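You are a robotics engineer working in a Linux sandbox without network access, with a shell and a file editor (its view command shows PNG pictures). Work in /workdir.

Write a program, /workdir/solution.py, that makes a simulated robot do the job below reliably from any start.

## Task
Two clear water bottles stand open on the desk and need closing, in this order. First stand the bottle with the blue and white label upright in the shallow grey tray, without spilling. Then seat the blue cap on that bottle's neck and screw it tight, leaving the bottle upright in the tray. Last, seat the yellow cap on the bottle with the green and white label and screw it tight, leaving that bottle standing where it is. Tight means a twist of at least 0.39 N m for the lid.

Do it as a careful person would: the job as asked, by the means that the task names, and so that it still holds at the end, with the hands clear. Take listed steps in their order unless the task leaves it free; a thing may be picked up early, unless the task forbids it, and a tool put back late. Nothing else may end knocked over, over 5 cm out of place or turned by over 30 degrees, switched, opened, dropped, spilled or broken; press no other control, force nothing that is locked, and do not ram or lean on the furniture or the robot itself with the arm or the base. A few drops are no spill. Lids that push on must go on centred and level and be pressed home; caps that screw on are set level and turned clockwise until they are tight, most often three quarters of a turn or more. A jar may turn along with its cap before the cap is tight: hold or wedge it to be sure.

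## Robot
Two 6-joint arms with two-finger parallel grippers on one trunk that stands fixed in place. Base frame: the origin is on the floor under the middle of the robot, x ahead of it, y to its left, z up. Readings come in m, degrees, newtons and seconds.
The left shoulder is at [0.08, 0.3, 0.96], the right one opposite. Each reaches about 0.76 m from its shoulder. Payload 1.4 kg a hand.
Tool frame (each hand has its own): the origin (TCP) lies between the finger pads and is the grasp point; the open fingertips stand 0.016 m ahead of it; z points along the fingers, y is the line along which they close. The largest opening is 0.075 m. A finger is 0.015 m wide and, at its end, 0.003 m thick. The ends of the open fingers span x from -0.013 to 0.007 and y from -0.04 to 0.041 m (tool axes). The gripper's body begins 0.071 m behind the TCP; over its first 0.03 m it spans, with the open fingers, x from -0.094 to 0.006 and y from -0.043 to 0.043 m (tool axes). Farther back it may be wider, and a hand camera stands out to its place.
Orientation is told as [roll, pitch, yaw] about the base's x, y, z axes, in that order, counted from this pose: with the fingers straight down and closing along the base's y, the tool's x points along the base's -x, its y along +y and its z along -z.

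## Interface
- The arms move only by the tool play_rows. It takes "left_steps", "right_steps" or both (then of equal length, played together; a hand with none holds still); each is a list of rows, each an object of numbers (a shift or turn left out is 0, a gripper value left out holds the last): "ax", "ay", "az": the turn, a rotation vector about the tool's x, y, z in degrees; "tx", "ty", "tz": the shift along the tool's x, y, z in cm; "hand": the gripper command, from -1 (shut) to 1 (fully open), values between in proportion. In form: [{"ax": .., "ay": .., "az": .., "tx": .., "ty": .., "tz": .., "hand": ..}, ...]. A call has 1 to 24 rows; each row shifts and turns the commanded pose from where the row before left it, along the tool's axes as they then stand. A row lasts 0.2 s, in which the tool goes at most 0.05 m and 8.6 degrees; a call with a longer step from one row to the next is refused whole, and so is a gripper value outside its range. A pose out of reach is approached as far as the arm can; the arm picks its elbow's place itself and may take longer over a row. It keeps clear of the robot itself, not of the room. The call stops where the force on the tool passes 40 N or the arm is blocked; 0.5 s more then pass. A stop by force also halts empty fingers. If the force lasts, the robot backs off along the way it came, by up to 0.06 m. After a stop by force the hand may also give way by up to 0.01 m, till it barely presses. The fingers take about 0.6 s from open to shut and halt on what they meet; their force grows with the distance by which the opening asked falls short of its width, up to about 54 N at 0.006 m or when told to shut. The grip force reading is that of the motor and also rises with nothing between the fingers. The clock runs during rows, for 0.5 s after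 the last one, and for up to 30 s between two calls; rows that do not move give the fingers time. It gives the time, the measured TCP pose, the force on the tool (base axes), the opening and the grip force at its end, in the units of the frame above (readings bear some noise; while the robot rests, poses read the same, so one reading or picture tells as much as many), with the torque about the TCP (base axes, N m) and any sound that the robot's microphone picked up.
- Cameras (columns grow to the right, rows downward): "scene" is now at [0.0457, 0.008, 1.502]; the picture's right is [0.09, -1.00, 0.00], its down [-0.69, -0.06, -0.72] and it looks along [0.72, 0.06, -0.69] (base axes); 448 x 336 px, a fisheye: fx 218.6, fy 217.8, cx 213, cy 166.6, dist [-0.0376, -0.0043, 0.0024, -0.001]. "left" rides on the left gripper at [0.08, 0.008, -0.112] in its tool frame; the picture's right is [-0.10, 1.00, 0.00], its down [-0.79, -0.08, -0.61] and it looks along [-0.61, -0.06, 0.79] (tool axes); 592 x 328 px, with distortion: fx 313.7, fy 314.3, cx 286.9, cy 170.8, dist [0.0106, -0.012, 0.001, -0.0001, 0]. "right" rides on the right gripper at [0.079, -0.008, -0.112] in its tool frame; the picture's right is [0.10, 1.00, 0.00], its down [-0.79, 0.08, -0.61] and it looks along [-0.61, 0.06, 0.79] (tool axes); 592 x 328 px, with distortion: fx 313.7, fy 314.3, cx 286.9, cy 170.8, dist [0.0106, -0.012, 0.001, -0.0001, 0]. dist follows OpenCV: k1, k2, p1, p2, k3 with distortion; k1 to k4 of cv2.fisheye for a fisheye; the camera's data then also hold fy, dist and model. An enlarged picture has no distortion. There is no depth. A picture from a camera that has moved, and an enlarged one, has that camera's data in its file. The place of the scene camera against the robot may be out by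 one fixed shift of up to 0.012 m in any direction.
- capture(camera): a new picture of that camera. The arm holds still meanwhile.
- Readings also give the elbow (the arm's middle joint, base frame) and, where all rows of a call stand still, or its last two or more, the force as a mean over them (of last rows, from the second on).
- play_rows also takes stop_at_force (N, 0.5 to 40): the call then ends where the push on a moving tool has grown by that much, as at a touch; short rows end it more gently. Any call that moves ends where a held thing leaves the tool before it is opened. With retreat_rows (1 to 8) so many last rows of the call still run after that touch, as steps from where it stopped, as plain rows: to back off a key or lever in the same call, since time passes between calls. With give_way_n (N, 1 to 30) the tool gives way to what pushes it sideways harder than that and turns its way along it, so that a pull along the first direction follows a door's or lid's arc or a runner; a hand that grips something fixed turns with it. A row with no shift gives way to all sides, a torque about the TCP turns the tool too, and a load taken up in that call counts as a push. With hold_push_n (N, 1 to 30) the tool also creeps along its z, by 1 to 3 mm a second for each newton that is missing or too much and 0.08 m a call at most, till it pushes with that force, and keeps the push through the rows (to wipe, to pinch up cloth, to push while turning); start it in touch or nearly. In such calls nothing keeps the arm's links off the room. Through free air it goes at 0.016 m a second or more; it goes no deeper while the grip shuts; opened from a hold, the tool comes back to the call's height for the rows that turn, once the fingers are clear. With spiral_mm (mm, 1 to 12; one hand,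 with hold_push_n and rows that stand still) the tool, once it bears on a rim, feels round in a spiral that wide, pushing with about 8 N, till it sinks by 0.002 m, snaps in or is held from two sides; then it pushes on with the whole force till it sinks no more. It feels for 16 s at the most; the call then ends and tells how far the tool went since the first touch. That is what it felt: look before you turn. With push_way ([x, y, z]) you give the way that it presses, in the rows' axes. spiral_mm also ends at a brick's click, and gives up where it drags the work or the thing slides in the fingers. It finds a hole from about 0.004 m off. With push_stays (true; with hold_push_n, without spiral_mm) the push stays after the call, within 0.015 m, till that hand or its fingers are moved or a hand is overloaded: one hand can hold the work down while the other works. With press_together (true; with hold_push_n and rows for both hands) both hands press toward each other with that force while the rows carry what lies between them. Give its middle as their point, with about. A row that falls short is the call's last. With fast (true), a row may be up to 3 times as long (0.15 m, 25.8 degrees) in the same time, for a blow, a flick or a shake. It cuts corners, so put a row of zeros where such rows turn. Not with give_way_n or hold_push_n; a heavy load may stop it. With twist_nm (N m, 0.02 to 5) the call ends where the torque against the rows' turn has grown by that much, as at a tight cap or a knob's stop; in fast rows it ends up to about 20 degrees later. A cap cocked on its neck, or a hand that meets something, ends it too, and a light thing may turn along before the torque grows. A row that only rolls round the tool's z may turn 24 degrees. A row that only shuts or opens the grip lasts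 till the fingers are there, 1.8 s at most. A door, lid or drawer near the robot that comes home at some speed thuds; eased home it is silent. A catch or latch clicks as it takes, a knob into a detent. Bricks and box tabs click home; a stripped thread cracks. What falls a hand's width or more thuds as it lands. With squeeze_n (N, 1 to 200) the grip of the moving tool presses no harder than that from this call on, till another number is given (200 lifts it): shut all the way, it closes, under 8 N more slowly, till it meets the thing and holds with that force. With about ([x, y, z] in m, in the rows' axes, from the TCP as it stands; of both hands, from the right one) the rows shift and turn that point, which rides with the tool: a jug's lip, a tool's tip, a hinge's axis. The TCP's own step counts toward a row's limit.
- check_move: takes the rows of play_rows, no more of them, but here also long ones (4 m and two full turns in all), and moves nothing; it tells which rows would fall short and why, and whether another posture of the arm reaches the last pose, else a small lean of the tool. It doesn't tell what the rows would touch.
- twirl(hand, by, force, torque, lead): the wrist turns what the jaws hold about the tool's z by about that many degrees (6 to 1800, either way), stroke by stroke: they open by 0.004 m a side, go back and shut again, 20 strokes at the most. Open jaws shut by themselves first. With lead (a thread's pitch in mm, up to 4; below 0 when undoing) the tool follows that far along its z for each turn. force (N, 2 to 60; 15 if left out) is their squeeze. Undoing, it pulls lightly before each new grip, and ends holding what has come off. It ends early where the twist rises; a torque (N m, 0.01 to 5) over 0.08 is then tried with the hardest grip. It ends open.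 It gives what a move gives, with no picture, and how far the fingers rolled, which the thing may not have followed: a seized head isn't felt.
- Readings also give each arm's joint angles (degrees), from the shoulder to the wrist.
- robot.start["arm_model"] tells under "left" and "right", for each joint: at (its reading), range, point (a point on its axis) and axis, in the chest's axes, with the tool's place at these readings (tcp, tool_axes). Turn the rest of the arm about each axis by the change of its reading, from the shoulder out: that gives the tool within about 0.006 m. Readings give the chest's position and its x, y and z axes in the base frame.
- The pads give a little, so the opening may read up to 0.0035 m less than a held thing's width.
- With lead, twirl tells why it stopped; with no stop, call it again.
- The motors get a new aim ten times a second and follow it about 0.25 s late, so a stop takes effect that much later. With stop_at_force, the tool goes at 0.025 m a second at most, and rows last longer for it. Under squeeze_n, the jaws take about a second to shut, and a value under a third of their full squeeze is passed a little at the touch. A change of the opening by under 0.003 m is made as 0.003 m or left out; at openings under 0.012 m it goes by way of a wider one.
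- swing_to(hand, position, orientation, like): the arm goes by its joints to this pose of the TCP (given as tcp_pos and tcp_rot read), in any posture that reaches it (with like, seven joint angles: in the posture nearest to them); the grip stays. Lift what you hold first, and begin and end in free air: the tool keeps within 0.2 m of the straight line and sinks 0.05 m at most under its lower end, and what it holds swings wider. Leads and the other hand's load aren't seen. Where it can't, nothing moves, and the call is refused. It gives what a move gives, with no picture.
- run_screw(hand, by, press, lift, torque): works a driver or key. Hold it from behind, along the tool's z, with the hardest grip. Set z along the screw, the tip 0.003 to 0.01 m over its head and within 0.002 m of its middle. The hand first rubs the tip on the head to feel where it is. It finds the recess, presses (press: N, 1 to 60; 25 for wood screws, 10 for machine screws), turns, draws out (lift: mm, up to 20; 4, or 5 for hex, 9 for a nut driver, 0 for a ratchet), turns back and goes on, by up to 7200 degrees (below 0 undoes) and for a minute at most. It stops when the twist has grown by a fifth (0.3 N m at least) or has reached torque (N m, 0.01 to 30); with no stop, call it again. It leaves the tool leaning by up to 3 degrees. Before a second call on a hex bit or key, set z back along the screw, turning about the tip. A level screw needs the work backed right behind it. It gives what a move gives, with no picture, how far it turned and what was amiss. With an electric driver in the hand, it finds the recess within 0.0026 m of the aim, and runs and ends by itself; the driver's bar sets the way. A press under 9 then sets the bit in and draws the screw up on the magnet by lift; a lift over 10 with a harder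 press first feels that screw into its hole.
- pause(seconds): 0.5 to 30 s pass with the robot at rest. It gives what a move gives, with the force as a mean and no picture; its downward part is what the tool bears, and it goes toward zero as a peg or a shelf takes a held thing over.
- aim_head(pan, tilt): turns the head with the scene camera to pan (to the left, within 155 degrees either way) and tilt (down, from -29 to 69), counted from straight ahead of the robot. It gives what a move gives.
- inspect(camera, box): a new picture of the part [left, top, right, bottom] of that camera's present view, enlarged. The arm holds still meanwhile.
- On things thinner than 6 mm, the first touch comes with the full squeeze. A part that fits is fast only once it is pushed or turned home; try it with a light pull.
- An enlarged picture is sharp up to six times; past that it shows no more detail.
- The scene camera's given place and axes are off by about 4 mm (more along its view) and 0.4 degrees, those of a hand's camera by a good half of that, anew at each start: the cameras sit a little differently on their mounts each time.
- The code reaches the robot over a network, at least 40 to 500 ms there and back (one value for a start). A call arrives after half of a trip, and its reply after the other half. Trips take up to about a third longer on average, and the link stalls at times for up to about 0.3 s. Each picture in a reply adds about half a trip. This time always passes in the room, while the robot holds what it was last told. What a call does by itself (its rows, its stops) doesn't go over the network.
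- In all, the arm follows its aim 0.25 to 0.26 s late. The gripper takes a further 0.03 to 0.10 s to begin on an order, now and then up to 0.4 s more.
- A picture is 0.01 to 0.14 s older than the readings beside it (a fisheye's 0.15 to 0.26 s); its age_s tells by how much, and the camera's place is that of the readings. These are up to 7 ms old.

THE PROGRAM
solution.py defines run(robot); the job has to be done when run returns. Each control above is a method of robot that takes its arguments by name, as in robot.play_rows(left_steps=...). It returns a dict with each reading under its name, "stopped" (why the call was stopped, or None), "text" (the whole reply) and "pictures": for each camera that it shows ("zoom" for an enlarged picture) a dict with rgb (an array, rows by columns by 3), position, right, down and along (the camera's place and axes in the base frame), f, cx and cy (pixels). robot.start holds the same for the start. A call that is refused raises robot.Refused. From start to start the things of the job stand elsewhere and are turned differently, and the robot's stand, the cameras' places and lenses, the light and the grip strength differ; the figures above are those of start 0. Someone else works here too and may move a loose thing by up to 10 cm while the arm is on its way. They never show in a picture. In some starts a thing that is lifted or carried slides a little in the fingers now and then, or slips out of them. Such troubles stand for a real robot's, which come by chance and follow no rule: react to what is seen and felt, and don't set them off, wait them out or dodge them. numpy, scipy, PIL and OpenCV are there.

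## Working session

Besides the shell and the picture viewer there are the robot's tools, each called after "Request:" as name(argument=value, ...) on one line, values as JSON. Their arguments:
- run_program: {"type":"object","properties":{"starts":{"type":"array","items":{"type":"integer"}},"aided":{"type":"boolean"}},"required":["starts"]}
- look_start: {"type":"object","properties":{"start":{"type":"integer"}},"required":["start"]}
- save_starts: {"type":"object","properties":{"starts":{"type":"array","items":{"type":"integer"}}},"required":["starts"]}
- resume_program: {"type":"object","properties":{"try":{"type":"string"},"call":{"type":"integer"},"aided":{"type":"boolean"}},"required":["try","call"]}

Start 0 reads:
clock: 0.0
left_tcp_pos: [0.3982, 0.303, 0.8865]
left_tcp_rot: [0.4, -0.4, 0.0]
left_wrist_force: [0.3, 0.7, 0.1]
left_moment: [0.02, -0.02, -0.03]
left_gripper_width: 0.075
left_gripper_force: 0.1
left_joint angles: [-0.3, 26.5, 0.0, 93.2, 59.9, 90.4, -0.2]
left_elbow: [0.198, 0.3009, 1.1962]
right_tcp_pos: [0.3996, -0.3001, 0.8857]
right_tcp_rot: [-0.3, -0.7, 0.4]
right_wrist_force: [0.4, 0.6, 1.1]
right_moment: [0.01, 0.01, 0.02]
right_gripper_width: 0.075
right_gripper_force: 0.0
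right_joint angles: [0.1, 26.6, 0.0, 93.2, 59.5, 90.3, -0.3]
right_elbow: [0.1981, -0.3002, 1.196]
chest position: [-0.0, 0.0, 0.9601]
chest axes: [[1.0, 0.0, 0.0], [0.0, 1.0, 0.0], [0.0, 0.0, 1.0]]
head pan, tilt: [5.0, 43.6]
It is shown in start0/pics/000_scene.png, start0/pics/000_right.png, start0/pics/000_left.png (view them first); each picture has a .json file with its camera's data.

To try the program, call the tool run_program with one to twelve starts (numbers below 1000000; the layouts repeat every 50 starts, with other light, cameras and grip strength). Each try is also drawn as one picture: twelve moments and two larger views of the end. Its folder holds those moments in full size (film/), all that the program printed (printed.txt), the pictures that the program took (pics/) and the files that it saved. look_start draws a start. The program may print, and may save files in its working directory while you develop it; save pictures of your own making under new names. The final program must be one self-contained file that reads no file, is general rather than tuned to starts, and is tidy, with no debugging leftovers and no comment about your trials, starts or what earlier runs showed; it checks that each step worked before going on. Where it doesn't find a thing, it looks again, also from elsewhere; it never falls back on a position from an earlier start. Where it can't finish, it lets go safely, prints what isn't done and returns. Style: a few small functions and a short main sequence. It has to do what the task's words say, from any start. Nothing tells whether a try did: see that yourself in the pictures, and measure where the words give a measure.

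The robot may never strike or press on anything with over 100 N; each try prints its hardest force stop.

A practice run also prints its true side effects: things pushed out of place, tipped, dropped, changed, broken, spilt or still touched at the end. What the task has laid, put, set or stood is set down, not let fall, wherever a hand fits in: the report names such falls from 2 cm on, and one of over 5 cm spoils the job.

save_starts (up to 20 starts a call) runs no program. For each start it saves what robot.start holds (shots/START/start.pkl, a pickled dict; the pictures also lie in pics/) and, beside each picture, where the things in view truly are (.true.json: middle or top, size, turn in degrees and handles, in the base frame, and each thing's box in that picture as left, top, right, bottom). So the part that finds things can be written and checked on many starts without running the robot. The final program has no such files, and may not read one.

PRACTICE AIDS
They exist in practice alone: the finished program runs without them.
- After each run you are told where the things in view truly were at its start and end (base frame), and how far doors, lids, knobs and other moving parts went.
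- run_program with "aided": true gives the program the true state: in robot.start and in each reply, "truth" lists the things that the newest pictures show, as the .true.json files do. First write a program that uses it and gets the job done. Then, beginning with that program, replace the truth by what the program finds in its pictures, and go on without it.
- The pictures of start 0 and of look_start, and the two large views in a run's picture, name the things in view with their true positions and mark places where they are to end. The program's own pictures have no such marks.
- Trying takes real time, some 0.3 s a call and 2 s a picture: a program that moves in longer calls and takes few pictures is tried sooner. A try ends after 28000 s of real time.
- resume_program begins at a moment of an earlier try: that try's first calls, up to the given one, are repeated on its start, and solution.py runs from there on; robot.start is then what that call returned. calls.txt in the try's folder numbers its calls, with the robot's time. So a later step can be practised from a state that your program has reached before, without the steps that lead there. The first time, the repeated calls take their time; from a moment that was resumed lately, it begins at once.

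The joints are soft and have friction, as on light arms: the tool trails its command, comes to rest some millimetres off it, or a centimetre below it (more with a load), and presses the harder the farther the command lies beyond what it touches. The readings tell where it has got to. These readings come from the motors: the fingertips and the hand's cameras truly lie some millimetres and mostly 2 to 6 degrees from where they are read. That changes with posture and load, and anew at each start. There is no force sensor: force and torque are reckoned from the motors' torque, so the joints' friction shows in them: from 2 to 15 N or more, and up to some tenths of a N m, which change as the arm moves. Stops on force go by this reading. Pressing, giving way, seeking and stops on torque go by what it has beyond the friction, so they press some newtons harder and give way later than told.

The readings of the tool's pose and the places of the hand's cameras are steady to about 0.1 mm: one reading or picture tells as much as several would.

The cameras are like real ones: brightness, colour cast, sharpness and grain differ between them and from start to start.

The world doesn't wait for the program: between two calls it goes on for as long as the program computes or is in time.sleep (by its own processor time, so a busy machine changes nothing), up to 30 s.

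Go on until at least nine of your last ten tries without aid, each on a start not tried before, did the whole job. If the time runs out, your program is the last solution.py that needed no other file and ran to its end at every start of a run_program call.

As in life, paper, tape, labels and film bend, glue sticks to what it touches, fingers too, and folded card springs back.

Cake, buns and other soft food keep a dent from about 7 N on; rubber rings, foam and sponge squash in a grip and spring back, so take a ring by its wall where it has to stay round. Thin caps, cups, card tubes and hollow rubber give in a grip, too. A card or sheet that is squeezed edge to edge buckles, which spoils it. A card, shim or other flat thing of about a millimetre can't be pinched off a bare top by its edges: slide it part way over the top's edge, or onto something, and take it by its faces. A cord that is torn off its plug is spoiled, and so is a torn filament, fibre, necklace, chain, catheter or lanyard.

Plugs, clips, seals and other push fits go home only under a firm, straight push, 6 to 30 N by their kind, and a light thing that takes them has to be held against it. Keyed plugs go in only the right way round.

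```bash
cd /workdir; ls -laR . | head -50; cat start0/pics/*.json; nproc; free -g; python3 -V; pip list 2>/dev/null
```

```text
.:
total 16
drwxr-xr-x  4 agent agent 4096 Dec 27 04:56 .
drwxr-xr-x 22 root  root  4096 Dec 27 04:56 ..
drwxr-xr-x  2 agent agent 4096 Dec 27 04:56 pics
drwxr-xr-x  3 agent agent 4096 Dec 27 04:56 start0

./pics:
total 8
drwxr-xr-x 2 agent agent 4096 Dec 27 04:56 .
drwxr-xr-x 4 agent agent 4096 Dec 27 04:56 ..

./start0:
total 12
drwxr-xr-x 3 agent agent 4096 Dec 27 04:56 .
drwxr-xr-x 4 agent agent 4096 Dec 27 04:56 ..
drwxr-xr-x 2 agent agent 4096 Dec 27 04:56 pics

./start0/pics:
total 740
drwxr-xr-x 2 agent agent   4096 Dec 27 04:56 .
drwxr-xr-x 3 agent agent   4096 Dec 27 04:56 ..
-rw-r--r-- 1 agent agent    274 Jan  1  1970 000_left.json
-rw-r--r-- 1 agent agent 225715 Jan  1  1970 000_left.png
-rw-r--r-- 1 agent agent    276 Jan  1  1970 000_right.json
-rw-r--r-- 1 agent agent 282750 Jan  1  1970 000_right.png
-rw-r--r-- 1 agent agent    273 Jan  1  1970 000_scene.json
-rw-r--r-- 1 agent agent 217486 Jan  1  1970 000_scene.png
{"position": [0.3178, 0.3096, 0.998], "right": [0.0954, 0.9954, 0.006], "down": [0.7829, -0.0787, 0.6172], "along": [0.6149, -0.0542, -0.7868], "f": 313.7, "cx": 286.9, "cy": 170.8, "fy": 314.3, "dist": [0.0106, -0.012, 0.001, -0.0001, 0], "model": "radial", "age_s": 0.022}{"position": [0.3193, -0.308, 0.9964], "right": [-0.1059, 0.9944, -0.0069], "down": [0.7787, 0.0872, 0.6213], "along": [0.6184, 0.0604, -0.7836], "f": 313.7, "cx": 286.9, "cy": 170.8, "fy": 314.3, "dist": [0.0106, -0.012, 0.001, -0.0001, 0], "model": "radial", "age_s": 0.022}{"position": [0.0457, 0.008, 1.502], "right": [0.0877, -0.9961, 0.0], "down": [-0.6867, -0.0605, -0.7245], "along": [0.7217, 0.0636, -0.6893], "f": 218.6, "cx": 213.0, "cy":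 166.6, "fy": 217.8, "dist": [-0.0376, -0.0043, 0.0024, -0.001], "model": "fisheye", "age_s": 0.191}2
               total        used        free      shared  buff/cache   available
Mem:               3           0           3           0           0           3
Swap:              0           0           0
Python 3.13.15
```

View /workdir/start0/pics/000_scene.png

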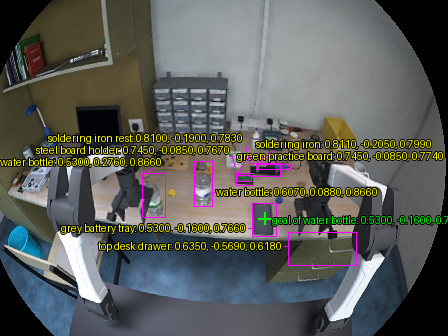

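View /workdir/start0/pics/000_right.png

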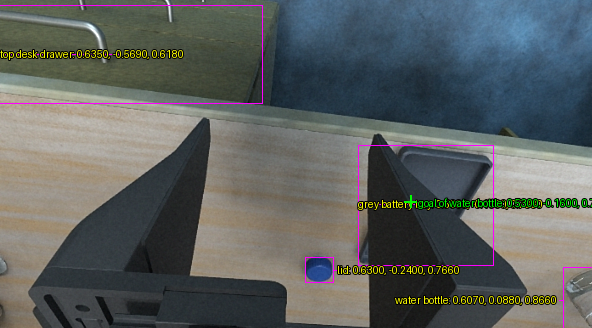

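View /workdir/start0/pics/000_left.png

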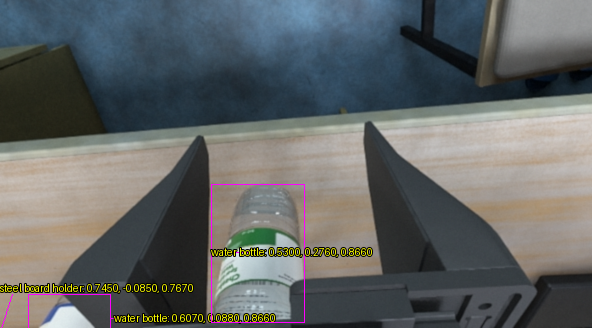

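Request:
save_starts(starts=[0,1,2,3,4,5,6,7,8,9,10,11,12,13,14,15,16,17,18,19])

```text
shots/0: start.pkl, pics/000_scene.true.json, pics/000_right.true.json, pics/000_left.true.json
shots/1: start.pkl, pics/000_scene.true.json, pics/000_right.true.json, pics/000_left.true.json
shots/2: start.pkl, pics/000_scene.true.json, pics/000_right.true.json, pics/000_left.true.json
shots/3: start.pkl, pics/000_scene.true.json, pics/000_right.true.json, pics/000_left.true.json
shots/4: start.pkl, pics/000_scene.true.json, pics/000_right.true.json, pics/000_left.true.json
shots/5: start.pkl, pics/000_scene.true.json, pics/000_right.true.json, pics/000_left.true.json
shots/6: start.pkl, pics/000_scene.true.json, pics/000_right.true.json, pics/000_left.true.json
shots/7: start.pkl, pics/000_scene.true.json, pics/000_right.true.json, pics/000_left.true.json
shots/8: start.pkl, pics/000_scene.true.json, pics/000_right.true.json, pics/000_left.true.json
shots/9: start.pkl, pics/000_scene.true.json, pics/000_right.true.json, pics/000_left.true.json
shots/10: start.pkl, pics/000_scene.true.json, pics/000_right.true.json, pics/000_left.true.json
shots/11: start.pkl, pics/000_scene.true.json, pics/000_right.true.json, pics/000_left.true.json
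shots/12: start.pkl, pics/000_scene.true.json, pics/000_right.true.json, pics/000_left.true.json
shots/13: start.pkl, pics/000_scene.true.json, pics/000_right.true.json, pics/000_left.true.json
shots/14: start.pkl, pics/000_scene.true.json, pics/000_right.true.json, pics/000_left.true.json
shots/15: start.pkl, pics/000_scene.true.json, pics/000_right.true.json, pics/000_left.true.json
shots/16: start.pkl, pics/000_scene.true.json, pics/000_right.true.json, pics/000_left.true.json
shots/17: start.pkl, pics/000_scene.true.json, pics/000_right.true.json, pics/000_left.true.json
shots/18: start.pkl, pics/000_scene.true.json, pics/000_right.true.json, pics/000_left.true.json
shots/19: start.pkl, pics/000_scene.true.json, pics/000_right.true.json, pics/000_left.true.json
```

Request:
look_start(start=1)

```text
clock: 0.0
left_tcp_pos: [0.3972, 0.2994, 0.8858]
left_tcp_rot: [0.4, -0.1, -0.6]
left_wrist_force: [-0.2, -0.2, 0.0]
left_moment: [0.03, -0.01, -0.01]
left_gripper_width: 0.075
left_gripper_force: 0.1
left_joint angles: [0.3, 26.6, 0.0, 93.2, 60.1, 90.4, -0.3]
left_elbow: [0.1981, 0.2992, 1.1961]
right_tcp_pos: [0.3982, -0.2999, 0.8844]
right_tcp_rot: [-0.3, -0.2, 0.5]
right_wrist_force: [0.3, 0.3, -0.4]
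right_moment: [-0.02, -0.01, 0.0]
right_gripper_width: 0.075
right_gripper_force: 0.1
right_joint angles: [0.2, 26.8, 0.0, 93.3, 59.7, 90.3, -0.3]
right_elbow: [0.1989, -0.2999, 1.196]
chest position: [0.0003, -0.0001, 0.9601]
chest axes: [[1.0, 0.0, 0.0], [0.0, 1.0, 0.0], [0.0, 0.0, 1.0]]
head pan, tilt: [-11.2, 35.2]
pictures: runs/002_start1/pics/000_scene.png, runs/002_start1/pics/000_right.png, runs/002_start1/pics/000_left.png
```

```bash
cd /workdir; ls shots/0 shots/0/pics; cat shots/0/pics/*.true.json; python3 -c "
import pickle,numpy as np
d=pickle.load(open('shots/0/start.pkl','rb'))
def show(d,p=''):
    for k,v in d.items():
        if isinstance(v,dict): print(p+k); show(v,p+'  ')
        elif isinstance(v,np.ndarray) and v.size>20: print(p+k,v.shape,v.dtype)
        else: print(p+k,repr(v))
show(d)
"; python3 -c "import cv2,scipy,numpy,PIL;print(cv2.__version__,scipy.__version__,numpy.__version__,PIL.__version__)"; python3 -c "import matplotlib"; python3 -c "import sklearn"; python3 -c "import torch"; which gcc cc g++
```

```text
shots/0:
pics
start.pkl

shots/0/pics:
000_left.json
000_left.png
000_left.true.json
000_right.json
000_right.png
000_right.true.json
000_scene.json
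000_scene.png
000_scene.true.json
{"time_s": 0.0, "things": [{"name": "water bottle", "centre": [0.607, 0.088, 0.866], "size": [0.064, 0.064, 0.213], "yaw": -7.0, "tilt": 0, "foot_top_z": [0.76, 0.973], "box": [28, 294, 110, 345]}, {"name": "grey battery tray", "top": [0.53, -0.16, 0.763], "size": [0.136, 0.068], "yaw": 0.0}, {"name": "water bottle", "centre": [0.53, 0.276, 0.866], "size": [0.064, 0.064, 0.213], "yaw": -46.0, "tilt": 0, "foot_top_z": [0.76, 0.973], "box": [211, 184, 304, 322]}, {"name": "grey battery tray", "centre": [0.53, -0.16, 0.766], "size": [0.15, 0.08, 0.012], "yaw": 0.0, "tilt": 0, "foot_top_z": [0.76, 0.772]}, {"name": "lid", "centre": [0.63, -0.24, 0.766], "size": [0.032, 0.032, 0.013], "yaw": -90.0, "tilt": 0, "foot_top_z": [0.76, 0.773]}, {"name": "green practice board", "centre": [0.745, -0.085, 0.774], "size": [0.06, 0.04, 0.005], "yaw": -90.0, "tilt": 0, "foot_top_z": [0.772, 0.777]}, {"name": "steel board holder", "centre": [0.745, -0.085, 0.767], "size": [0.08, 0.06, 0.015], "yaw": -90.0, "tilt": 0, "foot_top_z": [0.76, 0.775], "box": [-12, 331, 36, 344]}, {"name": "soldering iron", "centre": [0.811, -0.205, 0.799], "size": [0.173, 0.018, 0.018], "yaw": -90.0, "tilt": 7, "foot_top_z": [0.789, 0.809]}, {"name": "soldering iron rest", "centre": [0.81, -0.19, 0.783], "size": [0.15, 0.055, 0.047], "yaw": -90.0, "tilt": 0, "foot_top_z": [0.76, 0.807]}, {"name": "top desk drawer", "centre": [0.635, -0.569, 0.618], "handles": [[0.42, -0.57, 0.66]], "moves": "slides", "axis": [-1.0, 0.0, 0.0], "now": 0.0, "shut_open": [0.0, 0.36]}]}{"time_s": 0.0, "things": [{"name": "water bottle", "centre": [0.607, 0.088, 0.866], "size": [0.064, 0.064, 0.213], "yaw": -7.0, "tilt": 0, "foot_top_z": [0.76, 0.973], "box": [563, 267, 598, 336]}, {"name": "grey battery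 tray", "top": [0.53, -0.16, 0.763], "size": [0.136, 0.068], "yaw": 0.0}, {"name": "water bottle", "centre": [0.53, 0.276, 0.866], "size": [0.064, 0.064, 0.213], "yaw": -46.0, "tilt": 0, "foot_top_z": [0.76, 0.973]}, {"name": "grey battery tray", "centre": [0.53, -0.16, 0.766], "size": [0.15, 0.08, 0.012], "yaw": 0.0, "tilt": 0, "foot_top_z": [0.76, 0.772], "box": [358, 145, 493, 265]}, {"name": "lid", "centre": [0.63, -0.24, 0.766], "size": [0.032, 0.032, 0.013], "yaw": -90.0, "tilt": 0, "foot_top_z": [0.76, 0.773], "box": [305, 257, 333, 282]}, {"name": "green practice board", "centre": [0.745, -0.085, 0.774], "size": [0.06, 0.04, 0.005], "yaw": -90.0, "tilt": 0, "foot_top_z": [0.772, 0.777]}, {"name": "steel board holder", "centre": [0.745, -0.085, 0.767], "size": [0.08, 0.06, 0.015], "yaw": -90.0, "tilt": 0, "foot_top_z": [0.76, 0.775]}, {"name": "soldering iron", "centre": [0.811, -0.205, 0.799], "size": [0.173, 0.018, 0.018], "yaw": -90.0, "tilt": 7, "foot_top_z": [0.789, 0.809]}, {"name": "soldering iron rest", "centre": [0.81, -0.19, 0.783], "size": [0.15, 0.055, 0.047], "yaw": -90.0, "tilt": 0, "foot_top_z": [0.76, 0.807]}, {"name": "top desk drawer", "centre": [0.635, -0.569, 0.618], "handles": [[0.42, -0.57, 0.66]], "moves": "slides", "axis": [-1.0, 0.0, 0.0], "now": 0.0, "shut_open": [0.0, 0.36], "box": [-24, 5, 262, 103]}]}{"time_s": 0.0, "things": [{"name": "water bottle", "centre": [0.607, 0.088, 0.866], "size": [0.064, 0.064, 0.213], "yaw": -7.0, "tilt": 0, "foot_top_z": [0.76, 0.973], "box": [194, 161, 212, 206]}, {"name": "grey battery tray", "top": [0.53, -0.16, 0.763], "size": [0.136, 0.068], "yaw": 0.0}, {"name": "water bottle", "centre": [0.53, 0.276, 0.866], "size": [0.064, 0.064, 0.213], "yaw": -46.0, "tilt": 0, "foot_top_z": [0.76, 0.973], "box":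 [142, 173, 165, 217]}, {"name": "grey battery tray", "centre": [0.53, -0.16, 0.766], "size": [0.15, 0.08, 0.012], "yaw": 0.0, "tilt": 0, "foot_top_z": [0.76, 0.772], "box": [252, 203, 276, 236]}, {"name": "lid", "centre": [0.63, -0.24, 0.766], "size": [0.032, 0.032, 0.013], "yaw": -90.0, "tilt": 0, "foot_top_z": [0.76, 0.773]}, {"name": "green practice board", "centre": [0.745, -0.085, 0.774], "size": [0.06, 0.04, 0.005], "yaw": -90.0, "tilt": 0, "foot_top_z": [0.772, 0.777], "box": [237, 175, 251, 181]}, {"name": "steel board holder", "centre": [0.745, -0.085, 0.767], "size": [0.08, 0.06, 0.015], "yaw": -90.0, "tilt": 0, "foot_top_z": [0.76, 0.775], "box": [236, 173, 253, 185]}, {"name": "soldering iron", "centre": [0.811, -0.205, 0.799], "size": [0.173, 0.018, 0.018], "yaw": -90.0, "tilt": 7, "foot_top_z": [0.789, 0.809], "box": [256, 164, 290, 169]}, {"name": "soldering iron rest", "centre": [0.81, -0.19, 0.783], "size": [0.15, 0.055, 0.047], "yaw": -90.0, "tilt": 0, "foot_top_z": [0.76, 0.807], "box": [249, 163, 280, 176]}, {"name": "top desk drawer", "centre": [0.635, -0.569, 0.618], "handles": [[0.42, -0.57, 0.66]], "moves": "slides", "axis": [-1.0, 0.0, 0.0], "now": 0.0, "shut_open": [0.0, 0.36], "box": [288, 232, 356, 265]}]}stopped None
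text 'clock: 0.0\nleft_tcp_pos: [0.3982, 0.303, 0.8865]\nleft_tcp_rot: [0.4, -0.4, 0.0]\nleft_wrist_force: [0.3, 0.7, 0.1]\nleft_moment: [0.02, -0.02, -0.03]\nleft_gripper_width: 0.075\nleft_gripper_force: 0.1\nleft_joint angles: [-0.3, 26.5, 0.0, 93.2, 59.9, 90.4, -0.2]\nleft_elbow: [0.198, 0.3009, 1.1962]\nright_tcp_pos: [0.3996, -0.3001, 0.8857]\nright_tcp_rot: [-0.3, -0.7, 0.4]\nright_wrist_force: [0.4, 0.6, 1.1]\nright_moment: [0.01, 0.01, 0.02]\nright_gripper_width: 0.075\nright_gripper_force: 0.0\nright_joint angles: [0.1, 26.6, 0.0, 93.2, 59.5, 90.3, -0.3]\nright_elbow: [0.1981, -0.3002, 1.196]\nchest position: [-0.0, 0.0, 0.9601]\nchest axes: [[1.0, 0.0, 0.0], [0.0, 1.0, 0.0], [0.0, 0.0, 1.0]]\nhead pan, tilt: [5.0, 43.6]'
clock 0.0
left_tcp_pos [0.3982, 0.303, 0.8865]
left_tcp_rot [0.4, -0.4, 0.0]
left_wrist_force [0.3, 0.7, 0.1]
left_moment [0.02, -0.02, -0.03]
left_gripper_width 0.075
left_gripper_force 0.1
left_joint angles [-0.3, 26.5, 0.0, 93.2, 59.9, 90.4, -0.2]
left_elbow [0.198, 0.3009, 1.1962]
right_tcp_pos [0.3996, -0.3001, 0.8857]
right_tcp_rot [-0.3, -0.7, 0.4]
right_wrist_force [0.4, 0.6, 1.1]
right_moment [0.01, 0.01, 0.02]
right_gripper_width 0.075
right_gripper_force 0.0
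right_joint angles [0.1, 26.6, 0.0, 93.2, 59.5, 90.3, -0.3]
right_elbow [0.1981, -0.3002, 1.196]
chest position [-0.0, 0.0, 0.9601]
chest axes [[1.0, 0.0, 0.0], [0.0, 1.0, 0.0], [0.0, 0.0, 1.0]]
head pan, tilt [5.0, 43.6]
pictures
  scene
    position array([0.0457, 0.008 , 1.502 ])
    right array([ 0.0877, -0.9961,  0.    ])
    down array([-0.6867, -0.0605, -0.7245])
    along array([ 0.7217,  0.0636, -0.6893])
    f 218.6
    cx 213.0
    cy 166.6
    fy 217.8
    dist array([-0.0376, -0.0043,  0.0024, -0.001 ])
    model 'fisheye'
    age_s 0.191
    rgb (336, 448, 3) uint8
  right
    position array([ 0.3193, -0.308 ,  0.9964])
    right array([-0.1059,  0.9944, -0.0069])
    down array([0.7787, 0.0872, 0.6213])
    along array([ 0.6184,  0.0604, -0.7836])
    f 313.7
    cx 286.9
    cy 170.8
    fy 314.3
    dist array([ 0.0106, -0.012 ,  0.001 , -0.0001,  0.    ])
    model 'radial'
    age_s 0.022
    rgb (328, 592, 3) uint8
  left
    position array([0.3178, 0.3096, 0.998 ])
    right array([0.0954, 0.9954, 0.006 ])
    down array([ 0.7829, -0.0787,  0.6172])
    along array([ 0.6149, -0.0542, -0.7868])
    f 313.7
    cx 286.9
    cy 170.8
    fy 314.3
    dist array([ 0.0106, -0.012 ,  0.001 , -0.0001,  0.    ])
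    model 'radial'
    age_s 0.022
    rgb (328, 592, 3) uint8
arm_model
  left
    at [-0.29, 26.52, 0.0, 93.16, 59.9, 90.37, -0.25]
    range [[-148.0, 173.0], [-88.0, 118.0], [0.0, 0.0], [2.0, 175.0], [-88.0, 88.0], [2.0, 178.0], [-118.0, 118.0]]
    point [[0.06, 0.3, -0.0409], [0.08, 0.3001, 0.0], [0.08, 0.3001, 0.0], [0.1979, 0.3007, 0.2362], [0.4405, 0.3019, 0.167], [0.4805, 0.3021, 0.0933], [0.4413, 0.3021, 0.0577]]
    axis [[0.0, 0.0, -1.0], [-0.005, 1.0, 0.0], [0.0, 0.0, 0.0], [-0.005, 1.0, 0.0], [-0.005, 1.0, 0.0], [1.0, 0.005, 0.0073], [-0.0073, -0.0065, 1.0]]
    slides [False, False, False, False, False, False, False]
    tcp [0.3982, 0.303, -0.0736]
    tool_axes [[-1.0, -0.0007, -0.0073], [-0.0007, 1.0, 0.0065], [0.0073, 0.0065, -1.0]]
  right
    at [0.15, 26.62, 0.0, 93.16, 59.51, 90.27, -0.27]
    range [[-148.0, 173.0], [-88.0, 118.0], [0.0, 0.0], [2.0, 175.0], [-88.0, 88.0], [2.0, 178.0], [-118.0, 118.0]]
    point [[0.06, -0.3, -0.0409], [0.08, -0.2999, 0.0], [0.08, -0.2999, 0.0], [0.1983, -0.2996, 0.236], [0.4407, -0.299, 0.1664], [0.4811, -0.2989, 0.0929], [0.4421, -0.2992, 0.0571]]
    axis [[0.0, 0.0, 1.0], [-0.0026, 1.0, 0.0], [0.0, 0.0, 0.0], [-0.0026, 1.0, 0.0], [-0.0026, 1.0, 0.0], [-0.9999, -0.0026, -0.0123], [0.0123, -0.0046, -0.9999]]
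    slides [False, False, False, False, False, False, False]
    tcp [0.3997, -0.3001, -0.0744]
    tool_axes [[-0.9999, -0.0073, -0.0123], [-0.0072, 1.0, -0.0047], [0.0123, -0.0046, -0.9999]]
4.12.0 1.16.1 2.3.5 12.3.0Traceback (most recent call last):
  File "<string>", line 1, in <module>
    import matplotlib
ModuleNotFoundError: No module named 'matplotlib'
Traceback (most recent call last):
  File "<string>", line 1, in <module>
    import sklearn
ModuleNotFoundError: No module named 'sklearn'
Traceback (most recent call last):
  File "<string>", line 1, in <module>
    import torch
ModuleNotFoundError: No module named 'torch'
which: no gcc in (/usr/local/sbin:/usr/local/bin:/usr/sbin:/usr/bin:/sbin:/bin)
which: no cc in (/usr/local/sbin:/usr/local/bin:/usr/sbin:/usr/bin:/sbin:/bin)
which: no g++ in (/usr/local/sbin:/usr/local/bin:/usr/sbin:/usr/bin:/sbin:/bin)
```

Request:
save_starts(starts=[20,21,22,23,24,25,26,27,28,29])

```text
shots/20: start.pkl, pics/000_scene.true.json, pics/000_right.true.json, pics/000_left.true.json
shots/21: start.pkl, pics/000_scene.true.json, pics/000_right.true.json, pics/000_left.true.json
shots/22: start.pkl, pics/000_scene.true.json, pics/000_right.true.json, pics/000_left.true.json
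shots/23: start.pkl, pics/000_scene.true.json, pics/000_right.true.json, pics/000_left.true.json
shots/24: start.pkl, pics/000_scene.true.json, pics/000_right.true.json, pics/000_left.true.json
shots/25: start.pkl, pics/000_scene.true.json, pics/000_right.true.json, pics/000_left.true.json
shots/26: start.pkl, pics/000_scene.true.json, pics/000_right.true.json, pics/000_left.true.json
shots/27: start.pkl, pics/000_scene.true.json, pics/000_right.true.json, pics/000_left.true.json
shots/28: start.pkl, pics/000_scene.true.json, pics/000_right.true.json, pics/000_left.true.json
shots/29: start.pkl, pics/000_scene.true.json, pics/000_right.true.json, pics/000_left.true.json
```

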